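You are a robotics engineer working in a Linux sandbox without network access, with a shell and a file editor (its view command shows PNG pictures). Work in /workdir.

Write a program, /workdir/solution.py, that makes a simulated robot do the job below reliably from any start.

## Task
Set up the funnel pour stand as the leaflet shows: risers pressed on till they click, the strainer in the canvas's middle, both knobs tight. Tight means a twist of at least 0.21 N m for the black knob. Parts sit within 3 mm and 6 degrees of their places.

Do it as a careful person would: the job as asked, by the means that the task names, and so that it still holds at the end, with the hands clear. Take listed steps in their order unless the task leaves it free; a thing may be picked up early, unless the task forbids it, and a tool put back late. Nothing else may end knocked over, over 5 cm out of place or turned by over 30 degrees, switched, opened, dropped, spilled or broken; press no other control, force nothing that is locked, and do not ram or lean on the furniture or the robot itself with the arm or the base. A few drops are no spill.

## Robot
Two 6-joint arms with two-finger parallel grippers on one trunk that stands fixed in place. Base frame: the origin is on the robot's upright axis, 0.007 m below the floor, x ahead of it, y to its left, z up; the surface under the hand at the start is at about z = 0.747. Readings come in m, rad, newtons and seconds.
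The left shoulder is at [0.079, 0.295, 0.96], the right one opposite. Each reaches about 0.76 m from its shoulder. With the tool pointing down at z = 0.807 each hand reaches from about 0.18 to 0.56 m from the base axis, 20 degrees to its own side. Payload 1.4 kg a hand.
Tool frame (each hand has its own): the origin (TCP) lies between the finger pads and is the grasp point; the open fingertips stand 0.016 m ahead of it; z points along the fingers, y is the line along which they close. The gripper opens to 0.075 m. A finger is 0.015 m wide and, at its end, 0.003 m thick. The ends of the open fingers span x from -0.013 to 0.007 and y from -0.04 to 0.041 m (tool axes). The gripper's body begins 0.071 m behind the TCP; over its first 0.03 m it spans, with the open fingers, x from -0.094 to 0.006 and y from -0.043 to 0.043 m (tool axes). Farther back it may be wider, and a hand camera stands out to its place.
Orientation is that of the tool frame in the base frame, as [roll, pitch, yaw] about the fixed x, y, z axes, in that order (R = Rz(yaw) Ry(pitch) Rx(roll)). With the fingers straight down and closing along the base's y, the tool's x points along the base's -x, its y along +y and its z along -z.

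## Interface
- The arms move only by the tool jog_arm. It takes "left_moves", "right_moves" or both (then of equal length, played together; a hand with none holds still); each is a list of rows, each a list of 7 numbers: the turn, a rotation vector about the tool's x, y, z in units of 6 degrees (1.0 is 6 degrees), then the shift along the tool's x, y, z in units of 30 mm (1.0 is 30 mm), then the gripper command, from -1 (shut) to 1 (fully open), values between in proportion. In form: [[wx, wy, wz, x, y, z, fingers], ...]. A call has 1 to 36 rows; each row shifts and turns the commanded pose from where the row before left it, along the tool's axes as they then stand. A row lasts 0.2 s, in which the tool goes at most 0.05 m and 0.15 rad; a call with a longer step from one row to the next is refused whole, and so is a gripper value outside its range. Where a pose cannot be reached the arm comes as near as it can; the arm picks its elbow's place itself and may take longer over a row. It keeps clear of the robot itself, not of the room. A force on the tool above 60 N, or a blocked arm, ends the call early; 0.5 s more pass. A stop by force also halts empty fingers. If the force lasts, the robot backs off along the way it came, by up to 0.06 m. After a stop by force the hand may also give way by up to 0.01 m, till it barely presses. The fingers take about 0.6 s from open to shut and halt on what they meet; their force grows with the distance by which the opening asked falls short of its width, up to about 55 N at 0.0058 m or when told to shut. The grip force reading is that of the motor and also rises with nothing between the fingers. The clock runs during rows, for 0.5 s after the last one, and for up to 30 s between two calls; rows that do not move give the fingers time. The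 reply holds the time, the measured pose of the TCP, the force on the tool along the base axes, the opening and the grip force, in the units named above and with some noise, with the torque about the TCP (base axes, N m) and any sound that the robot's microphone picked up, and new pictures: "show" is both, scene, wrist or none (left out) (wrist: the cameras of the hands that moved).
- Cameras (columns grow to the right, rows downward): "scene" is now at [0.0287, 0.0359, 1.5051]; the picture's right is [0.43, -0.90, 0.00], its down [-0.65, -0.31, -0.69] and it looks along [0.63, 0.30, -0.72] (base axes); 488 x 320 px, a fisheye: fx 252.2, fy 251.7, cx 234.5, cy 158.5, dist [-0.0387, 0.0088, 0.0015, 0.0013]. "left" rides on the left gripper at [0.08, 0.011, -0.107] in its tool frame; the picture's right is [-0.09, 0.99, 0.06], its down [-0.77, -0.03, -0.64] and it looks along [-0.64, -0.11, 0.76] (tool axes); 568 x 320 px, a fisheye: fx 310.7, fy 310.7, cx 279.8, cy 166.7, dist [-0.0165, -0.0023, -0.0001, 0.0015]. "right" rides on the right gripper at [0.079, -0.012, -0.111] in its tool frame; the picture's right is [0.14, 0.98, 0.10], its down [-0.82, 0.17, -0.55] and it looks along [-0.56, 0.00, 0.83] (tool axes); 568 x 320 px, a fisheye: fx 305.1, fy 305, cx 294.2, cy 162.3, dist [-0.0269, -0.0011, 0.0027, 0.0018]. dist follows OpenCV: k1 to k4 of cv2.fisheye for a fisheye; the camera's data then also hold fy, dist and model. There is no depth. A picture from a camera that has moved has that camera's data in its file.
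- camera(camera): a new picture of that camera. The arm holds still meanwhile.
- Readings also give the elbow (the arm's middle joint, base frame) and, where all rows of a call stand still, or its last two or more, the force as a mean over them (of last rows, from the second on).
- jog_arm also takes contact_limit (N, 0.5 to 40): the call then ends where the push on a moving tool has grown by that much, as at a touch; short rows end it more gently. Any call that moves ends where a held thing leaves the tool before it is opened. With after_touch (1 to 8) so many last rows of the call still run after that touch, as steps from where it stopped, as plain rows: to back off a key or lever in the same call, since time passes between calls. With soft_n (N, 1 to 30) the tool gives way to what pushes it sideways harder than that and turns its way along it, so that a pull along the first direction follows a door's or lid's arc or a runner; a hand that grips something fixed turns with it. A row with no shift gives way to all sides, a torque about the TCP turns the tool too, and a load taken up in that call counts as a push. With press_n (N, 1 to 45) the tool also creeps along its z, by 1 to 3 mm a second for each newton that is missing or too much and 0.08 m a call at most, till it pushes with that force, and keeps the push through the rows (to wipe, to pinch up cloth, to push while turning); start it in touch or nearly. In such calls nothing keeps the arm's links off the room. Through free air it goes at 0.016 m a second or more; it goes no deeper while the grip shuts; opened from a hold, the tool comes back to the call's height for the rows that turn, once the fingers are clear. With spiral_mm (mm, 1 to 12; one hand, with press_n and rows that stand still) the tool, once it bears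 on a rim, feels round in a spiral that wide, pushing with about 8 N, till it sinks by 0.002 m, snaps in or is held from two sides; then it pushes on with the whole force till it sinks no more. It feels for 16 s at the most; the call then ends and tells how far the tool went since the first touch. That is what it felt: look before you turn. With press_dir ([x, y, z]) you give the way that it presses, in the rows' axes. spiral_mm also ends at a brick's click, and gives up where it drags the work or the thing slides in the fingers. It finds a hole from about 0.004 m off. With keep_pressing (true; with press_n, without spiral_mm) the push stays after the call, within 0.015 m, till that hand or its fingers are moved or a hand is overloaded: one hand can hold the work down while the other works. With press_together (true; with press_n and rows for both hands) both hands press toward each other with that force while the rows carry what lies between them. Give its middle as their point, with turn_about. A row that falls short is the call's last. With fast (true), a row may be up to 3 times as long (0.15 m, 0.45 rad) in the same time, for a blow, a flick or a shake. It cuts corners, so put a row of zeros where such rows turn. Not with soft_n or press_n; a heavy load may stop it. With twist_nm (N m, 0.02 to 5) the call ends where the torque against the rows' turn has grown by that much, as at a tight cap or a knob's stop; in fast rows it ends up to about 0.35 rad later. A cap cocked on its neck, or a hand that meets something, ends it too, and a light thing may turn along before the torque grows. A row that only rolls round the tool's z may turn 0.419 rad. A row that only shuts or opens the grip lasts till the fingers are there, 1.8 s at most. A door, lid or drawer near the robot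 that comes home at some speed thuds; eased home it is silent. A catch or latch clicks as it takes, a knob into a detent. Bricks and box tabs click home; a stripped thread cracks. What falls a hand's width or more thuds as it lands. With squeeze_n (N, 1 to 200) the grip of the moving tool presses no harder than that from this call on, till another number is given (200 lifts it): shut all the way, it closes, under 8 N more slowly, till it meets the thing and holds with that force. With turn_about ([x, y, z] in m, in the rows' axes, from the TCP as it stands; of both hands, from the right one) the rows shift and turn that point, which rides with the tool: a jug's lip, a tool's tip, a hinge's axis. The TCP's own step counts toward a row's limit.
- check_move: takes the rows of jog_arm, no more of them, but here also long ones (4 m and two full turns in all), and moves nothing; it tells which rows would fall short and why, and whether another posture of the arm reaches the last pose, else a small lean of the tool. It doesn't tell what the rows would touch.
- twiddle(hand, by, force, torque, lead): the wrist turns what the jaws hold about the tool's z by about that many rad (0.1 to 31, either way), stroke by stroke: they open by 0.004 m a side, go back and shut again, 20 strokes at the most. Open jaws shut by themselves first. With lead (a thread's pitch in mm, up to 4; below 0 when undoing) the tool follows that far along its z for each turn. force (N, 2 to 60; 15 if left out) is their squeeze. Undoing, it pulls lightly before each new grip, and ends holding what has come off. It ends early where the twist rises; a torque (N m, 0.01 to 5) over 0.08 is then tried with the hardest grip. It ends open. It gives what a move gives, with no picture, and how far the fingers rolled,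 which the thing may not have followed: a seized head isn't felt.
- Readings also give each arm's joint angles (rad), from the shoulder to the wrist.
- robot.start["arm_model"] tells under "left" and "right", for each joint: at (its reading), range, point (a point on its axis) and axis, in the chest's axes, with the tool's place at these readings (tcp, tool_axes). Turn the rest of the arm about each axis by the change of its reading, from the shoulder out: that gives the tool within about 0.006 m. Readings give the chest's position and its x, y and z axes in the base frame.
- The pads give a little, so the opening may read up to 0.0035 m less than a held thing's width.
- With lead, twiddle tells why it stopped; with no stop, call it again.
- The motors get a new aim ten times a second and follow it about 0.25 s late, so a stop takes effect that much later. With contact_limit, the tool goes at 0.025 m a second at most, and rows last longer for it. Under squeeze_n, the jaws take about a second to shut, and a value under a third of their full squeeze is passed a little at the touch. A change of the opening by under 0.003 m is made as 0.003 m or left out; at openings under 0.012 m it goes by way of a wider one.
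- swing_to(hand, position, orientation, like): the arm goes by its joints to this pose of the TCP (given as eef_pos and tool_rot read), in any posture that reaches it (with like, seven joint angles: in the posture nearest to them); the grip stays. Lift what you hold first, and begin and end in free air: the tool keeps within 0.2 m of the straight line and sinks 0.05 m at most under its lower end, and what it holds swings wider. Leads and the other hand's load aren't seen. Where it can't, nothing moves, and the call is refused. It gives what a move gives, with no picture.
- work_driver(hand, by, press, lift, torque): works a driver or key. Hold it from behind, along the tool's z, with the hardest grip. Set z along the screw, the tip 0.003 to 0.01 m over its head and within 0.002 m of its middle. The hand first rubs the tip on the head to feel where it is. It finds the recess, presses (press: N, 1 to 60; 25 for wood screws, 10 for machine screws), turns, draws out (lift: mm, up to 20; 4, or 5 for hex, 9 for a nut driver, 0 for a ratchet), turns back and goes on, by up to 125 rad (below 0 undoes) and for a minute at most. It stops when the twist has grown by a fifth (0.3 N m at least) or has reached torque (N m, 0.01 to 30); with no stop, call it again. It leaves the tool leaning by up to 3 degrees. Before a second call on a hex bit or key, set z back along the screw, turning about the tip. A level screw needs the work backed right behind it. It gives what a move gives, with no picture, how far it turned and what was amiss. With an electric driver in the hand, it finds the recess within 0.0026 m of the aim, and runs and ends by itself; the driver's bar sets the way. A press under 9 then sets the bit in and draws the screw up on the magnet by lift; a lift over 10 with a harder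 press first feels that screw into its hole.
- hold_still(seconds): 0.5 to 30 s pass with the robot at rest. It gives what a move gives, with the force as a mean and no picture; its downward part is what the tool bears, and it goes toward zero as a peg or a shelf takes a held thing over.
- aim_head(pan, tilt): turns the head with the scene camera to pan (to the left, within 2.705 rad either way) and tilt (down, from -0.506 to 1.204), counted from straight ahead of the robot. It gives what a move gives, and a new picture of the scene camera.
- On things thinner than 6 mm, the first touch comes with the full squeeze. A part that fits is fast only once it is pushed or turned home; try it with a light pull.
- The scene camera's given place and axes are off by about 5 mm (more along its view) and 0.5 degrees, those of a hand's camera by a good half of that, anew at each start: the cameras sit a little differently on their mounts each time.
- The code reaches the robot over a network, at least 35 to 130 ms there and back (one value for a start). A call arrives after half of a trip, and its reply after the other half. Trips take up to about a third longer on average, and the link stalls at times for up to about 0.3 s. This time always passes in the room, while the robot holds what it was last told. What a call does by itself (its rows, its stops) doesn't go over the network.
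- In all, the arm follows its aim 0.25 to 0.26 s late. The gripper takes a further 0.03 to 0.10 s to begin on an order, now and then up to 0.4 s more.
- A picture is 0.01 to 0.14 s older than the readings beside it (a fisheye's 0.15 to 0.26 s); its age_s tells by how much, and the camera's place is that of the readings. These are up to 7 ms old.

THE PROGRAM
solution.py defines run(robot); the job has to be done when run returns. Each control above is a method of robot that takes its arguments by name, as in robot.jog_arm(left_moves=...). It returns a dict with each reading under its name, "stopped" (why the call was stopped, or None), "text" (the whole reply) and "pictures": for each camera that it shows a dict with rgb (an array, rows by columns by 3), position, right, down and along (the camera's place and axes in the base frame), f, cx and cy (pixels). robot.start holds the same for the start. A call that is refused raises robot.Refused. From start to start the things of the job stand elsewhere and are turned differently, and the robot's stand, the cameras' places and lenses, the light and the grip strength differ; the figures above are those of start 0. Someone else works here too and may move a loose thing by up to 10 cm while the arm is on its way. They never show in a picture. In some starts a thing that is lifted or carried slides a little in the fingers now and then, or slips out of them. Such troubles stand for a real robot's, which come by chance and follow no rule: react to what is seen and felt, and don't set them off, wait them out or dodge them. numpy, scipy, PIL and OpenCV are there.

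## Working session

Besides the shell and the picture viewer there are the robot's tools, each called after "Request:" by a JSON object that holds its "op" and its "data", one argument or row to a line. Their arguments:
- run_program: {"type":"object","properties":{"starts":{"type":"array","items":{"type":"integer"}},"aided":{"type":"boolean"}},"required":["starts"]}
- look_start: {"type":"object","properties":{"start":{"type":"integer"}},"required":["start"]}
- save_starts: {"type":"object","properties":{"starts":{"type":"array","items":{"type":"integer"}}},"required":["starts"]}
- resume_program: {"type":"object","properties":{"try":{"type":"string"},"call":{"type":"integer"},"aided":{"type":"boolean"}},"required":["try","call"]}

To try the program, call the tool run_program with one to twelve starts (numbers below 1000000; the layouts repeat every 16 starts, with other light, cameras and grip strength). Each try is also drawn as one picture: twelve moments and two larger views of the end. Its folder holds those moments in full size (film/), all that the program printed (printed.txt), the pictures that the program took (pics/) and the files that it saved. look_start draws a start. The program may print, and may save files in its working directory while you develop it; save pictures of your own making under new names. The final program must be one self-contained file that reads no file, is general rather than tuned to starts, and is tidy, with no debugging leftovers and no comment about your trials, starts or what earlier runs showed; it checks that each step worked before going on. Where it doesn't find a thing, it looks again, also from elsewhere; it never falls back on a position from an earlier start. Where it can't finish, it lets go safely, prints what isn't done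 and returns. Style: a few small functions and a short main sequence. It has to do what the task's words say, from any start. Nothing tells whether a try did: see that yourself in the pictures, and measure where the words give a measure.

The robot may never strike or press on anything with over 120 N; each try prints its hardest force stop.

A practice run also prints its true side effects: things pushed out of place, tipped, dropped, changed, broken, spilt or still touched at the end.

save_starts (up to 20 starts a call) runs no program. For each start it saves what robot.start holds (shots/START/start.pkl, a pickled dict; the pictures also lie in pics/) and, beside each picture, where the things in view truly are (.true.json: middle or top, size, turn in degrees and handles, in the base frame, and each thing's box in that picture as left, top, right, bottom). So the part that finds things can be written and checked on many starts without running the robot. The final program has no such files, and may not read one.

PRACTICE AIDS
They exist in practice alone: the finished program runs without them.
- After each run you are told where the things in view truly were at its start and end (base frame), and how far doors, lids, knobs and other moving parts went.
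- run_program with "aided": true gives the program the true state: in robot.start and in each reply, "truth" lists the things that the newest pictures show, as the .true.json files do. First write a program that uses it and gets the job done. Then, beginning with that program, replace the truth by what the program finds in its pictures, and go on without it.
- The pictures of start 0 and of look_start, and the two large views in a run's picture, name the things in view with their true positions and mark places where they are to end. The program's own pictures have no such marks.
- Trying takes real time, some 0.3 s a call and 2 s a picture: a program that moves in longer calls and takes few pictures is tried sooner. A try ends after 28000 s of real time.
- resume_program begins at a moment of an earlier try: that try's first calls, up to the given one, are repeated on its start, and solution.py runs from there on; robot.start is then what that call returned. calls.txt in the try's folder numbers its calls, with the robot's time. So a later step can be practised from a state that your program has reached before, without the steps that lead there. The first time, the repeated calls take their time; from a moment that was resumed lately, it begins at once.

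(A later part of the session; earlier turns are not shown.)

```bash
cd /workdir; cat src/g_hands.py
```

```text
# ---------------------------------------------------------------- taking, carrying and letting go

STANDING = [0.01, 0.01, 0.004, 0.008, 0.008, 0.03]  # how far the stand may differ from where it was last seen


def refit(arm, thing, reach):
    view = arm.look()
    view.others = arm.bench.cover(thing)
    pose, score = track(view, thing.kind.shape, thing.pose, RESTING, reach)
    log("refit", thing.name, score, gap(thing.pose, pose) * 1000)
    if score < FOUND:
        raise Trouble("the %s isn't where it was seen" % thing.name)
    thing.pose = stud_first(view, thing, pose)
    if thing.pose is not pose:
        raise Trouble("the post lies the other way round")
    return view


def feel_table(arm, thing, approach, view):
    """Touches the table beside a thing, and moves the thing's pose along the line of sight onto that level."""
    shape = thing.kind.shape
    arm.touch(thing.pose @ approach, 0.02)
    rise = finger_outline(arm.opening).bottom(arm.tool) - shape.bottom(thing.pose)
    log("table", rise * 1000, (finger_outline(arm.opening).bottom(arm.tool) - arm.bench.table) * 1000)
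    sight = view.pose[:3, 3] - thing.centre
    thing.pose = fit([view], shape, shift(rise * sight / sight[2]) @ thing.pose, np.multiply(RESTING, [1, 1, 0.1, 0.5, 0.5, 1]))[0]


def pick(arm, thing, grip, grasp):
    """Closes in on a thing by sight, grips it and lifts it."""
    kind, bottom = thing.kind, thing.kind.shape.bottom(thing.pose)
    thing.pose, thing.perched = nearest(thing.pose @ kind.turns, grasp @ inv(grip)), False
    approach, arm.opening = inv(thing.pose) @ grasp, min(kind.width(grip) + kind.spare, OPEN)
    arm.bench.use(arm).travel(arm.joints(grasp @ shift(-BACK * Z)))
    for reach, steps in (40, (0.034, 0.028)), (12, (0.018, 0.01)):
        view = refit(arm, thing, reach)
        for back in steps:
            arm.move(thing.pose @ approach @ shift(-back * Z))
    if finger_outline(arm.opening).bottom(grasp) - 7 * MM < bottom < arm.bench.table + 0.01 and grasp[2, 0] > -0.65:
        feel_table(arm, thing, approach, view)
    arm.settle(thing.pose @ approach)
    miss = gap(UPRIGHT, inv(arm.tool) @ thing.pose @ approach)
    log("at grasp", miss * 1000)
    arm.grip(0, kind.squeeze)
    log("gripped", kind.width(grip), arm.width)
    if not -0.007 < arm.width - kind.width(grip) < kind.spare - 0.009:
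        raise Trouble("the fingers missed the %s" % thing.name)
    arm.held, arm.hold = thing, nudged(UPRIGHT, miss * [1, 0, 1, 0, 1, 0]) @ inv(grip)
    thing.origin = arm.tool @ arm.hold
    arm.move(shift(LIFT * Z) @ thing.pose @ approach)


def rake(bench, thing):
    """Draws a thing that no grip reaches nearer, with the shut fingertips laid over its far edge."""
    def drawn(tools):
        tips = tools @ shift(0.016 * Z)
        tips[..., :3, :3] = turn(0.15 * np.cross(Z, out))[:3, :3] @ tips[..., :3, :3]
        return shift(-0.045 * out) @ tips @ shift(-0.016 * Z)

    arm, half = bench.arms[int(thing.centre[1] > 0)], thing.kind.shape.half
    out = arm.outward(thing.centre)
    reaches = np.concatenate([frame(out, np.cross(Z, out), Z, k * half[0] * out + 0.8 * half[2] * Z) @ RAKES for k in (1.5, 1.1, 0.5)])
    tools = shift(thing.centre) @ reaches
    cost = np.repeat([0, 5, 15], len(RAKES)) + 5 * tools[:, 2, 2] + sum(arm.effort(T, 0, thing) for T in (tools, shift(0.03 * Z) @ tools, drawn(tools)))
    best = reaches[cost.argmin()]
    log("rake", cost.min(), cost.argmin() // len(RAKES), best[:3, 2], best[:3, 0], arm.joints(shift(thing.centre) @ best))
    if not np.isfinite(cost.min()):
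        raise Trouble("no hand reaches the %s" % thing.name)
    arm.opening = 0.03
    bench.use(arm).travel(arm.joints(shift(thing.centre + 0.03 * Z) @ best))
    refit(arm, thing, 40)
    arm.grip(0, 10)
    arm.settle(shift(thing.centre + 0.012 * Z) @ best, 2 * NEAR)
    arm.touch(shift(thing.centre) @ best, half[2])
    arm.move(drawn(arm.tool), 0.006)
    arm.move(shift(LIFT * Z) @ arm.tool)
    thing.pose = shift(-0.035 * out) @ thing.pose
    log("raked", rel(thing))


def let_go(arm):
    """Takes the load off the arm, opens a little and draws back."""
    arm.push(arm.q)
    thing, arm.held = arm.held, None
    thing.pose = arm.tool @ arm.hold
    arm.grip(arm.width + 0.014)
    arm.move(arm.tool @ shift(-BACK * Z))


def set_down(arm, pose):
    arm.travel(arm.joints(shift(LIFT * Z) @ pose @ inv(arm.hold)))
    arm.look()
    arm.move(shift(0.012 * Z) @ pose @ inv(arm.hold))
    arm.touch(pose @ inv(arm.hold), 0.02)
    let_go(arm)


def find_stand(bench, view, wide):
    """The pan's pose in a hand's picture, going by all that is placed on it, and a score."""
    last, view.others = bench.pan.pose, bench.cover(*bench.placed)
    level = shift(*last[:2, 3], bench.table if wide else last[2, 3]) @ heading(last)
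    pose, score = track(view, bench.stand(), level, STANDING, 12, (0.014 * wide, 0.014 * wide, 0, 0, 0, 0))
    log("anchor", score, gap(level, pose) * 1000)
    return pose, score


def watch(arm):
    """Brings the other hand's camera to where it sees the held part across the holding hand's line of sight."""
    thing, helper, view = arm.held, arm.other, arm.other.view
    shape, foot = thing.kind.shape, apply(thing.pose, thing.kind.foot)
    own = unit(foot - apply(arm.tool, arm.mount[:3, 3]))
    q, cost = helper.outlooks(thing.centre - 0.02 * Z, 0.24 + 0.5 * shape.radius, 0.7, own * (thing.kind is not CANVAS))
    apart = helper.room(q, OPEN, 0.07, arm.body)[0].min(axis=1) > 0.06
    q, cost, points = q[apart][:80], cost[apart][:80], apply(thing.pose, shape.points[::1 + len(shape.points) // 40])
    if not len(q):
        raise Trouble("the other hand can't see the %s" % thing.name)
    for i, tool in enumerate(helper.frames(q)[2]):
        view.pose, view.blockers, view.others = tool @ helper.mount, hand_blockers(tool, OPEN) + arm.body, arm.bench.cover(thing)
        cost[i] += 8 * np.average(~view.shows(points), weights=1 / (0.03 + norm(points - foot, axis=1)))
    log("watch", len(q), cost.argmin(), cost.min(), cost[0])
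    helper.opening = OPEN
    helper.travel(q[cost.argmin()])


def swivelled(hold, angle):
    return shift(0.01 * Z) @ spin(Y, angle) @ shift(-0.01 * Z) @ hold


def sight(arm, wide=False):
    """Finds how the held part stands to the stand. One camera leaves the depth open, so both hands' lines of sight are crossed."""
    def cross_in(view, pan, part, doubt):
        place, eye = apply(inv(pan), np.array([apply(part, kind.foot), view.pose[:3, 3]]))
        places.append(place)
        weights.append(inv(np.eye(3) + 50 * np.outer(unit(place - eye), unit(place - eye)) + pan[:3, :3].T @ doubt @ pan[:3, :3]))
        foot = np.linalg.solve(sum(weights), sum(w @ p for w, p in zip(weights, places)))
        bench.move(bench.pan, shift(apply(arm.tool @ arm.hold, kind.foot)) @ bearing @ shift(-foot))
        log("   cross", place * 1000, unit(place - eye), (foot - place) @ weights[-1] @ (foot - place) * 1e6, rel(arm.held))

    bench, kind, axes, places, weights = arm.bench, arm.held.kind, arm.tool[:3, :3], [], []
    view = arm.other.look()
    pan, found = find_stand(bench, view, wide)
    view.others = bench.cover(arm.held)
    slack = (np.kron(np.eye(2), axes) * [0.005, 0.005, 0.005, 0.012, 0.03, 0.012]).T
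    part, score = max((track(view, kind.shape, arm.tool @ swivelled(arm.hold, a), slack, 14) for a in kind.swivels), key=lambda f: f[1])
    log("side", score, gap(arm.hold, inv(arm.tool) @ part) * 1000)
    if min(found, score) > FOUND:
        arm.hold = swivelled(arm.hold, rotvec(heading(pan) @ inv(pan) @ part @ inv(arm.held.pose)) @ axes[:, 1])
        bearing = heading(arm.tool @ arm.hold @ inv(part) @ pan)
        cross_in(view, pan, part, 0 * axes)
    view = arm.look()
    pan, found = find_stand(bench, view, wide and not places)
    if found > FOUND:
        bearing = bearing if places else heading(pan)
        cross_in(view, pan, arm.held.pose, (kind is CANVAS) * axes * [30, 0, 30] @ axes.T)
    if not places:
        raise Trouble("the stand isn't where it was seen")


def over(arm, seat, height=0.0):
    """The tool's pose that has the held part at a height over a seat on the stand."""
    return arm.bench.pan.pose @ shift(height * Z) @ seat @ inv(arm.hold)


def off_seat(arm, seat):
    foot = shift(arm.held.kind.foot)
    return gap(seat @ foot, inv(arm.bench.pan.pose) @ arm.tool @ arm.hold @ foot)


def line_up(arm, seat, height):
    """Brings the held part to a height over its seat, steering by sight."""
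    arm.travel(arm.joints(over(arm, seat, height + 0.015)))
    watch(arm)
    for attempt in range(5):
        sight(arm, attempt == 0)
        miss = off_seat(arm, seat)
        log("line", miss * 1000)
        if attempt and norm(miss[:2]) < 0.002 + attempt * MM and miss[2] < height + 0.008:
            return
        arm.settle(over(arm, seat, height), NEAR * [1.5, 1.5, 2, 0.7, 0.7, 1])
    raise Trouble("the %s doesn't get over its place" % arm.held.name)


def tap(arm, seat, offset=(0, 0, 0)):
    """Lowers the held part toward its seat. Returns the height at which it bears."""
    arm.touch(shift(offset) @ over(arm, seat), 5 * MM)
    log("felt", np.multiply(offset, 1000), off_seat(arm, seat) * 1000, rel(arm.held))
    return off_seat(arm, seat)[2]


def is_seated(bench, thing, seat):
    """Looks whether a part that was let go sits in its place; if it sits close by, notes where."""
    seat = nearest(seat @ thing.kind.turns, inv(bench.pan.pose) @ thing.pose)
    shape, thing.pose, thing.placed = thing.kind.shape, bench.pan.pose @ seat, False
    for choice in range(3):
        view = bench.look_at(thing.centre, 0.18 + 0.7 * shape.radius, choice)
        pan, found = find_stand(bench, view, True)
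        if found < FOUND:
            continue
        bench.move(bench.pan, pan)
        view.others, place = bench.cover(thing), pan @ seat
        exact = fit([view], shape, place, [0.4 * MM] * 3 + [0.003] * 3, widths=(2, 1.3))[1]
        pose, score = track(view, shape, place, [0.01, 0.01, 0.002, 0.02, 0.02, 0.1], 20)
        worst = norm(apply(pose, shape.corners) - apply(place, shape.corners), axis=1).max()
        log("check", thing.name, exact, score, worst * 1000, gap(place, pose) * 1000, rel(thing))
        if score > FOUND and (norm(gap(place, pose)[:2]) > 1.8 * MM if thing.kind is STRAINER else worst > 6 * MM and score > exact + 0.1):
            thing.pose, thing.perched = pose, True
            return False
        if score > FOUND:
            return True
    return False
```

```bash
cd /workdir; cat src/h_steps.py src/i_main.py; cat dev/hook.py dev/full.py dev/build.sh
```

```text
# ---------------------------------------------------------------- the leaflet's steps

TAPS = MM * np.vstack([np.zeros((2, 3)), ring(1.7, 0, sides=6)[[0, 3, 5, 2, 4, 1]], ring(3.2, 0, sides=8)[np.arange(8) * 3 % 8]])
CANVAS_SEAT, STUD_TIP, PITCH = 38.5 * MM, 6 * MM, 1.25 * MM
NOTCH, TIGHT = np.pi / 16, 0.33  # a knob is turned notch by notch (rad) till its twist has grown by so much (N m)


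def feel_in(arm, seat, rim):
    """Lowers the held part onto its seat; as long as it stays up on the rim, lifts it and tries again close by."""
    for offset in TAPS:
        arm.settle(shift(offset) @ over(arm, seat, rim + 6 * MM), NEAR * [1, 1, 1.3, 1.5, 1.5, 1])
        if 0.25 * rim < tap(arm, seat, offset) < 0.8 * rim:
            sight(arm)
        if off_seat(arm, seat)[2] < 0.6 * rim or arm.clicked and arm.held.kind is RISER:
            return
        arm.move(shift(0.008 * Z) @ arm.tool)
        sight(arm)
    raise Trouble("the %s doesn't go in" % arm.held.name)


def press_riser(arm, seat):
    arm.clicked = False
    try:
        line_up(arm, seat, 0.018)
        feel_in(arm, seat, 0.0097)
        base = arm.q
        for force in (6, 12, 20, 28, 34, 40, 45, 50, 54):
            if not arm.clicked:
                arm.push(base, force)
                log("push", force, off_seat(arm, seat) * 1000, arm.reply[arm.name + "_wrist_force"])
        arm.push(base)
        raise Trouble("the riser doesn't click")
    except Trouble:
        if not arm.clicked:
            raise


def lay_canvas(arm, seat):
    """The hand can't lie flat so low. It hooks the far side behind the risers' nubs and sinks, while the canvas prises the fingers apart."""
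    def tilted(tilt, pull=0.0):
        return nearest(shift(CANVAS_SEAT * Z) @ CANVAS.turns, seat) @ shift((0.055 - pull) * X) @ spin(Y, tilt) @ shift(-0.052 * X)

    dip, last = angle(seat[:3, 2], Z), 10 * DEG
    line_up(arm, tilted(dip), 0.016)
    arm.settle(over(arm, tilted(dip)), 1.5 * NEAR)
    log("down", rel(arm.held))
    arm.grip(0, 5)
    start, end = arm.tool, over(arm, tilted(last, 0.01) @ prised(dip - last), -0.003)
    for part in (0.33, 0.67, 1, 1):
        with suppress(Trouble):  # the swivel may be reported as a loss
            arm.move(nudged(start, part * gap(start, end)), 0.005)
    log("hooked", rel(arm.held), arm.width, gap(arm.tool, end)[:3] * 1000)
    arm.grip(0.05)


def stand_strainer(arm, seat):
    line_up(arm, seat, 0.009)
    for attempt in range(6):
        arm.settle(over(arm, seat, 4 * MM))
        arm.settle(over(arm, seat, 0.5 * MM), NEAR * [1, 1, 0.5, 1, 1, 2])
        sight(arm)
        log("set", off_seat(arm, seat) * 1000, rel(arm.held))
        if norm(off_seat(arm, seat)[:3] * [1, 1, 0.5]) < (1.1 + 0.2 * attempt) * MM:
            return


def stand_post(arm, seat):
    """The post goes in leaning, one corner first; drawn into the socket's corner, it is set upright."""
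    def foot(lean, slide, height):
        tipped = shift((0.01 + slide) * corner) @ turn(lean * DEG * unit(np.cross(Z, corner))) @ shift(-0.01 * corner)
        return over(arm, seat @ tipped, height)

    for corner in sorted(box(1, 1, 0)[::2], key=lambda corner: -arm.hold[2, :3] @ corner):
        line_up(arm, seat, 0.036)
        arm.settle(foot(8, -3 * MM, 0.034), NEAR * 1.6)
        height = arm.touch(foot(8, -3 * MM, 0), -0.015)
        log("corner", corner, height * 1000, rel(arm.held))
        for lean, slide, sink in (8, 0, 2), (8, 3, 3), (4, 3, 4), (0, 2, 6), (0, 0, 9):
            arm.move(foot(lean, slide * MM, height - sink * MM), 0.004)
        if tap(arm, seat) < 0.012:
            return
        arm.move(over(arm, seat, 0.045))
    raise Trouble("the post doesn't go in")


def lay_bridge(arm, seat):
    """The end by the hand goes on first. Held loosely, the other end is swung to and fro till it drops on its stud."""
    def swung(rise, swing=0, along=0):
        ends = spin(Z, swing / (2 * SPAN)) @ spin(Y, -rise / (2 * SPAN))
        return seat @ shift(BRIDGE.foot + along * MM * X) @ ends @ shift(-BRIDGE.foot)

    for _ in range(4):
        line_up(arm, swung(20), 0.024)
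        feel_in(arm, swung(20), 0.016)
        for alongs in (0,), (2, -2):
            arm.settle(over(arm, swung(12), 3 * MM), NEAR * [1, 1, 1, 0.6, 0.6, 0.4])
            arm.grip(0, 2)
            for along, swing in [*itertools.product(alongs, (0, 6, -6)), (0, 0)]:
                arm.move(over(arm, swung(0, swing, along), 3 * MM), 0.003)
            arm.grip(0)
            sight(arm)
            ends = apply(inv(arm.bench.pan.pose @ seat) @ arm.held.pose, np.outer([1, -1], BRIDGE.foot))
            log("swung", ends.ravel() * 1000, rel(arm.held))
            if ends[:, 2].max() < 0.009:
                return
        arm.move(shift(0.03 * Z) @ arm.tool, 0.005)
    raise Trouble("the bridge doesn't go on")


def takes_bridge_along(arm, seat):
    """Tries the held knob with a light pull: on its thread it lifts the bridge's end."""
    bench, low, (bridge,) = arm.bench, arm.tool, arm.bench.named("bridge")
    view = arm.look()
    view.others = bench.cover(bridge)
    before = track(view, BRIDGE.shape, bridge.pose, [0.005, 0.005, 0.001, 0.008, 0.008, 0.03], 10)[0]
    arm.settle(shift(0.012 * Z) @ low, NEAR * [3, 3, 1.3, 2, 2, 3])
    view = arm.look()
    view.others, rise = bench.cover(bridge), arm.tool[2, 3] - low[2, 3]
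    way = bench.pan.pose[:3, 0] * np.sign(seat[0, 3])
    lifted = nudged(before, rise * np.r_[Z / 2, np.cross(way, Z) / (2 * SPAN * MM)])
    stayed, came = (fit([view], BRIDGE.shape, pose, [0.5 * MM] * 3 + [0.003] * 3, widths=(2.5, 1.3))[1] for pose in (before, lifted))
    log("pull", rise * 1000, stayed, came, rel(arm.held), rel(bridge))
    return came > stayed or rise < 5 * MM


def tighten(arm, arc):
    """Turns a threaded knob down stroke by stroke; toward the thread's end it goes notch by notch and feels the twist."""
    turns, higher, twists = 0.0, 1.5 * MM, []
    for _ in range(280 // (len(arc) - 1)):
        level = higher + max(STUD_TIP - MM - PITCH * turns, 0)
        with suppress(Trouble):
            arm.grip(0.055)
            arm.follow(arm.joints(over(arm, arc[::-1], level + MM)))
            arm.relax()
            arm.settle(over(arm, arc[0], level), NEAR * [2, 2, 1.2, 2, 2, 3])
            arm.grip(0, KNOB.squeeze)
            if not 0.025 < arm.width < 0.0335:  # the fingers have slid off its top, or have the bridge
                higher = np.clip(higher + 2 * MM * np.sign(arm.width - 0.03), -4 * MM, 8 * MM)
                log("  regrip", arm.width, rel(arm.held))
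                continue
            notches = 4 if turns < 3.5 else 1
            for path in arm.joints(over(arm, arc[1:], level)).reshape(-1, notches, 6):
                twists.append(arm.follow(path, 0.012)[arm.name + "_moment"][2])
                turns += notches * NOTCH / (2 * np.pi)
                if twists[-1] > np.clip(min(twists[-3:]), np.median(twists), np.median(twists) + 0.2) + TIGHT:
                    log("tight", turns, np.median(twists), twists[-6:], rel(arm.held))
                    return
            log("  stroke", twists[-4:], arm.width, rel(arm.held))
    let_go(arm)
    raise Failure("a knob doesn't get tight")


def screw_knob(arm, seat):
    """Starts the knob on its thread with the longest stroke that the arm has room for, then tightens it."""
    circle = seat @ spin(Z, -NOTCH * np.arange(48))
    cost = arm.effort(over(arm, circle), 0.055, arm.held) + strain(arm.joints(over(arm, circle, 0.03)))
    arc = circle[min((slice(first, first + count + 1) for first in range(0, 32, 2) for count in (4, 8, 12)),
                     key=lambda part: cost[part].max() - 4 * np.log(part.stop - part.start))]
    log("arc", len(arc), cost[:32:2])
    for count, offset in enumerate(TAPS[1:]):
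        if count % 3 == 0:
            line_up(arm, arc[0], STUD_TIP + 0.008)
        arm.bench.use(arm).settle(shift(offset) @ over(arm, arc[0], STUD_TIP + 5 * MM))
        height = tap(arm, arc[0], offset)
        arm.follow(arm.joints(shift(offset) @ over(arm, arc[1:], height - MM)))
        if takes_bridge_along(arm, seat):
            arm.settle(over(arm, arc[-1], STUD_TIP - MM), 2 * NEAR)
            return tighten(arm, arc)
    raise Trouble("the knob doesn't catch its thread")


def hang_funnel(arm, seat):
    line_up(arm, seat, 0.034)
    feel_in(arm, seat, 0.0255)


# Each step: the part, its seats in the pan's frame (mm; the orange stripe is at -y) and how it goes on.
STEPS = [("riser", box(PEG, PEG, (PAN_FLOOR, PAN_FLOOR))[::2], press_riser),
         ("canvas", [(0, 0, 38.5)], lay_canvas),
         ("strainer", [(0, 0, 55.5)], stand_strainer),
         ("post", [(SPAN, 0, PAN_FLOOR), (-SPAN, 0, PAN_FLOOR)], stand_post),
         ("bridge", [(0, 0, 134.5)], lay_bridge),
         ("knob", [(SPAN, 0, 144.5), (-SPAN, 0, 144.5)], screw_knob),
         ("purple funnel", [(-56, 0, 119)], hang_funnel),
         ("white funnel", [(0, 0, 119)], hang_funnel),
         ("teal funnel", [(56, 0, 119)], hang_funnel)]


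# ---------------------------------------------------------------- the job

def bring(bench, thing, seat):
    """Gets a thing into a hand that can take it to its seat. Returns that arm and the seat, turned to suit it."""
    for _ in range(7):
        if not bench.holder:
            if not (thing.perched or locate(bench, thing)):
                raise Trouble("the %s isn't to be found" % thing.name)
            thing.badly_held = awkwardness(bench, thing) > 20
            if thing.badly_held and awkwardness(bench, thing) > 45 and not len(pinches(bench, thing)):
                rake(bench, thing)
                continue
            arm, grip, grasp, _, _ = plan(bench, thing, bench.pan.pose @ seat)
            pick(arm, thing, grip, grasp)
        bench.holder.look()
        arm, _, _, pose, last = plan(bench, thing, bench.pan.pose @ seat)
        if last:
            snap(bench, "holding " + thing.name)
            return arm, inv(bench.pan.pose) @ pose
        set_down(arm, pose)
    raise Trouble("no good hold on the %s" % thing.name)


def recover(bench, put_back):
    """After a setback: gets the hands clear and finds the stand anew."""
    for arm in bench.arms:
        if not arm.away:
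            arm.relax()
            if arm.held and (arm.opening or arm.width < 0.008):
                arm.held.pose, arm.held = arm.tool @ arm.hold, None
            if not (arm.held or arm.opening):
                arm.grip(arm.width + 0.014)
            arm.move(shift(0.03 * Z) @ arm.tool if arm.held else arm.tool @ shift(-BACK * Z))
    if bench.holder and put_back:
        set_down(bench.holder, bench.holder.held.origin)
    survey_stand(bench)


def install(bench, name, seat, fasten):
    """Puts a part of that name on a seat, and starts over after each setback."""
    thing = bench.holder and bench.holder.held
    for bench.setbacks in range(8):
        try:
            if bench.setbacks and not thing.perched:
                recover(bench, bench.setbacks % 2 == 0 and thing.kind is not CANVAS)
            if not (bench.holder or thing and thing.perched):
                thing = min((t for t in bench.named(name) if not t.placed), key=lambda t: awkwardness(bench, t))
            arm, turned = bring(bench, thing, seat)
            fasten(arm, turned)
            let_go(arm)
            if thing.kind in (RISER, KNOB) or is_seated(bench, thing, seat):
                thing.pose, thing.placed = nearest(bench.pan.pose @ seat @ thing.kind.turns, thing.pose), True
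                log("DONE", name, rel(thing))
                snap(bench, name)
                return
        except (Trouble, bench.robot.Refused) as trouble:
            log("SETBACK", name, trouble)
    raise Trouble("the %s isn't in its place" % name)


def run(robot):
    bench = unsnap(robot) if robot.start["clock"] > 5 else Bench(robot)
    STATE["bench"] = bench
    try:
        if not bench.pan.placed:
            take_stock(bench)
            snap(bench, "calibrated")
        for name, places, fasten in STEPS:
            for place in sorted(np.multiply(places, MM), key=lambda place: -apply(bench.pan.pose, place)[0]):
                if not any(t.placed and norm(apply(bench.pan.pose, place) - t.pose[:3, 3]) < 0.01 for t in bench.named(name)):
                    install(bench, name, shift(place), fasten)
        print("The stand is set up.")
    except (Failure, robot.Refused) as failure:
        print("Not finished: %s. Not in place: %s." % (failure, ", ".join(t.name for t in bench.things if t.kind.grips is not None and not t.placed)))
        with suppress(Failure, robot.Refused):
            recover(bench, True)
    with suppress(Failure, robot.Refused):
        bench.use(None)

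# ---- development hooks
import pickle, time, traceback
np.set_printoptions(precision=2, suppress=True, linewidth=220)
np.set_printoptions(precision=1)
LOG, LINES, STATE, ROOM = [], [], {}, {}
def log(*a):
    open('log.txt', 'a').write("%6.1f #%d " % (STATE.get('clock', 0), STATE.get('calls', 0)) + " ".join("%.3f" % x if isinstance(x, float) else str(x) for x in a) + "\n")
class Spy:
    def __init__(s, robot): s.r = robot; s.start = robot.start; s.Refused = robot.Refused; s.see(robot.start)
    def see(s, r):
        STATE['clock'] = r.get('clock', STATE.get('clock', 0))
        if r.get('truth'):
            STATE['truth'] = r['truth']
            for t in r['truth']:
                if t['name'] == 'drip pan': STATE['P'] = true_pose(t, PAN)
    def __getattr__(s, n):
        def call(**k):
            STATE['calls'] = STATE.get('calls', 0) + 1
            if STATE['calls'] > STATE.get('cap', 1e9) or STATE['clock'] > STATE.get('until', 1e9): raise TimeoutError('cap')
            if LOG and 'things' in LOG[-1]: LOG[-1]['after'] = [(t.name, t.pose) for t in STATE['bench'].things]
            r = getattr(s.r, n)(**k); s.see(r)
            if LOG: pickle.dump(LOG.pop(), open('log.pkl', 'ab'))
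            LOG.append(dict(n=n, k=k, r=r, i=STATE['calls']))
            if 'clock' in r:
                extra = [l for l in r['text'].split('\n') if not l.startswith(('clock', 'left_', 'right_', 'chest', 'head', 'left joints', 'right joints'))]
                if extra: log('   >', n, ' | '.join(extra))
            return r
        return call
_look = Arm.look
def look(self):
    v = _look(self); b = STATE['bench'] = self.bench
    LOG[-1].update(pose=v.pose, tool=self.tool, width=self.width, q=self.q, aim=self.aim, mount=self.mount, table=b.table, things=[(t.name, t.pose) for t in b.things], tag=STATE.get('tag'), held=self.held and self.held.name, hold=self.hold)
    return v
Arm.look = look
def true_pose(t, kind):
    return shift(t['centre']) @ spin(Z, (t['yaw'] + (180 if kind is POST else 0)) * DEG) @ spin(Y, t['tilt'] * DEG) @ shift(-kind.shape.centre[2] * Z)
KINDS = {'drip pan': PAN, 'primed canvas': CANVAS, 'pink strainer': STRAINER, 'square post': POST, 'oak bridge': BRIDGE, 'purple funnel': FUNNEL, 'white funnel': FUNNEL, 'teal funnel': FUNNEL, 'yellow riser': RISER, 'black knob': KNOB, 'funnel stand': STAND}
def wrap(main):
    def run(robot):
        try: main(Spy(robot))
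        except Exception: print(traceback.format_exc().split('\n')[-2][:100]); log(' / '.join(l.strip()[20:] for l in traceback.format_exc().split('\n') if 'File' in l), traceback.format_exc().split('\n')[-2])
        finally:
            import resource
            log('cpu', int(time.process_time()), 'MB', resource.getrusage(0).ru_maxrss // 1000); pickle.dump(LOG.pop(), open('log.pkl', 'ab'))
    return run
PANS = [(.50,.19),(.45,-.01),(.59,.04),(.42,.065),(.54,-.02),(.45,.05),(.50,.25),(.56,-.06),(.54,-.10),(.56,.03),(.56,.045),(.40,.11),(.555,-.07),(.45,.03),(.46,.03),(.47,.08)]
YAWS = [-89,-84,88,-91,83,-83,-73,-79,-88,-74,-77,-87,-90,90,76,-97]
def layout(P):
    return int(np.argmin(norm(np.array(PANS) - P[:2, 3], axis=1) * 300 + abs(np.array(YAWS) - np.arctan2(P[1, 0], P[0, 0]) / DEG)))
def truly(thing):
    c = [true_pose(t, thing.kind) for t in STATE.get('truth', []) if thing.name in t['name']]
    return min(c, key=lambda T: norm(T[:3, 3] - thing.pose[:3, 3])) if c else None
def rel(thing):
    T = truly(thing)
    if T is None or 'P' not in STATE: return ''
    T = inv(STATE['P']) @ T
    b = STATE['bench']; c = thing.kind.shape.centre; B = inv(b.pan.pose) @ (b.holder.tool @ b.holder.hold if b.holder and b.holder.held is thing else thing.pose)
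    return 'TRUE %s tilt %.0f yaw %.0f ERR %s' % ((apply(T, c) - c).round(4) * 1000, angle(T[:3, 2], Z) / DEG, np.arctan2(T[1, 0], T[0, 0]) / DEG, (apply(B, c) - apply(T, c)).round(4) * 1000)
def snap(bench, tag):
    S = dict(things=[(t.name, t.pose, t.placed, t.origin) for t in bench.things], table=bench.table, top=bench.top, P=STATE.get('P'), off=bench.head_error,
             arms=[dict({k: getattr(a, k) for k in ('error', 'aim', 'opening', 'hold', 'mount')}, held=a.held and bench.things.index(a.held)) for a in bench.arms])
    pickle.dump(S, open('snap%d.pkl' % (STATE['calls']), 'wb')); log('SNAP', tag)
def unsnap(robot):
    _, STATE['calls'], S = min(SNAPS, key=lambda s: abs(s[0] - robot.start['clock'])); S = pickle.loads(S)
    robot.start['pictures'] = {h: robot.camera(camera=h)['pictures'][h] for h in ('left', 'right')}
    STATE['bench'] = bench = Bench(robot); bench.things += [Thing('support', k, WOOD) for k in (REST, TRESTLE)]
    for t, x in zip(bench.things, S['things']): t.pose, t.placed, t.origin = (*x[1:], None)[:3]
    bench.table, bench.top, STATE['P'], bench.head_error = S['table'], S['top'], S['P'], S['off']
    for a, d in zip(bench.arms, S['arms']):
        a.__dict__.update(d); a.held = a.held and bench.things[a.held]; a.note(robot.start)
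    return bench
STATE['until'] = 3900
run = wrap(run)
#!/bin/bash
# build.sh eN [023/14:368 ...]
cd /workdir; cat src/[a-y]_*.py dev/hook.py dev/$1.py > solution.py; shift
python3 - "$@" >> solution.py <<'PY'
import sys,re
S=[]
for a in sys.argv[1:]:
    run,call=a.split(':');run='runs/'+run.replace('/','_start')
    clock=float(re.search(r'([\d.]+) #%s SNAP'%call,open(run+'/log.txt').read()).group(1))
    S.append((clock,int(call),open(f'{run}/snap{call}.pkl','rb').read()))
print('SNAPS =',S)
PY
python3 dev/check.py
```

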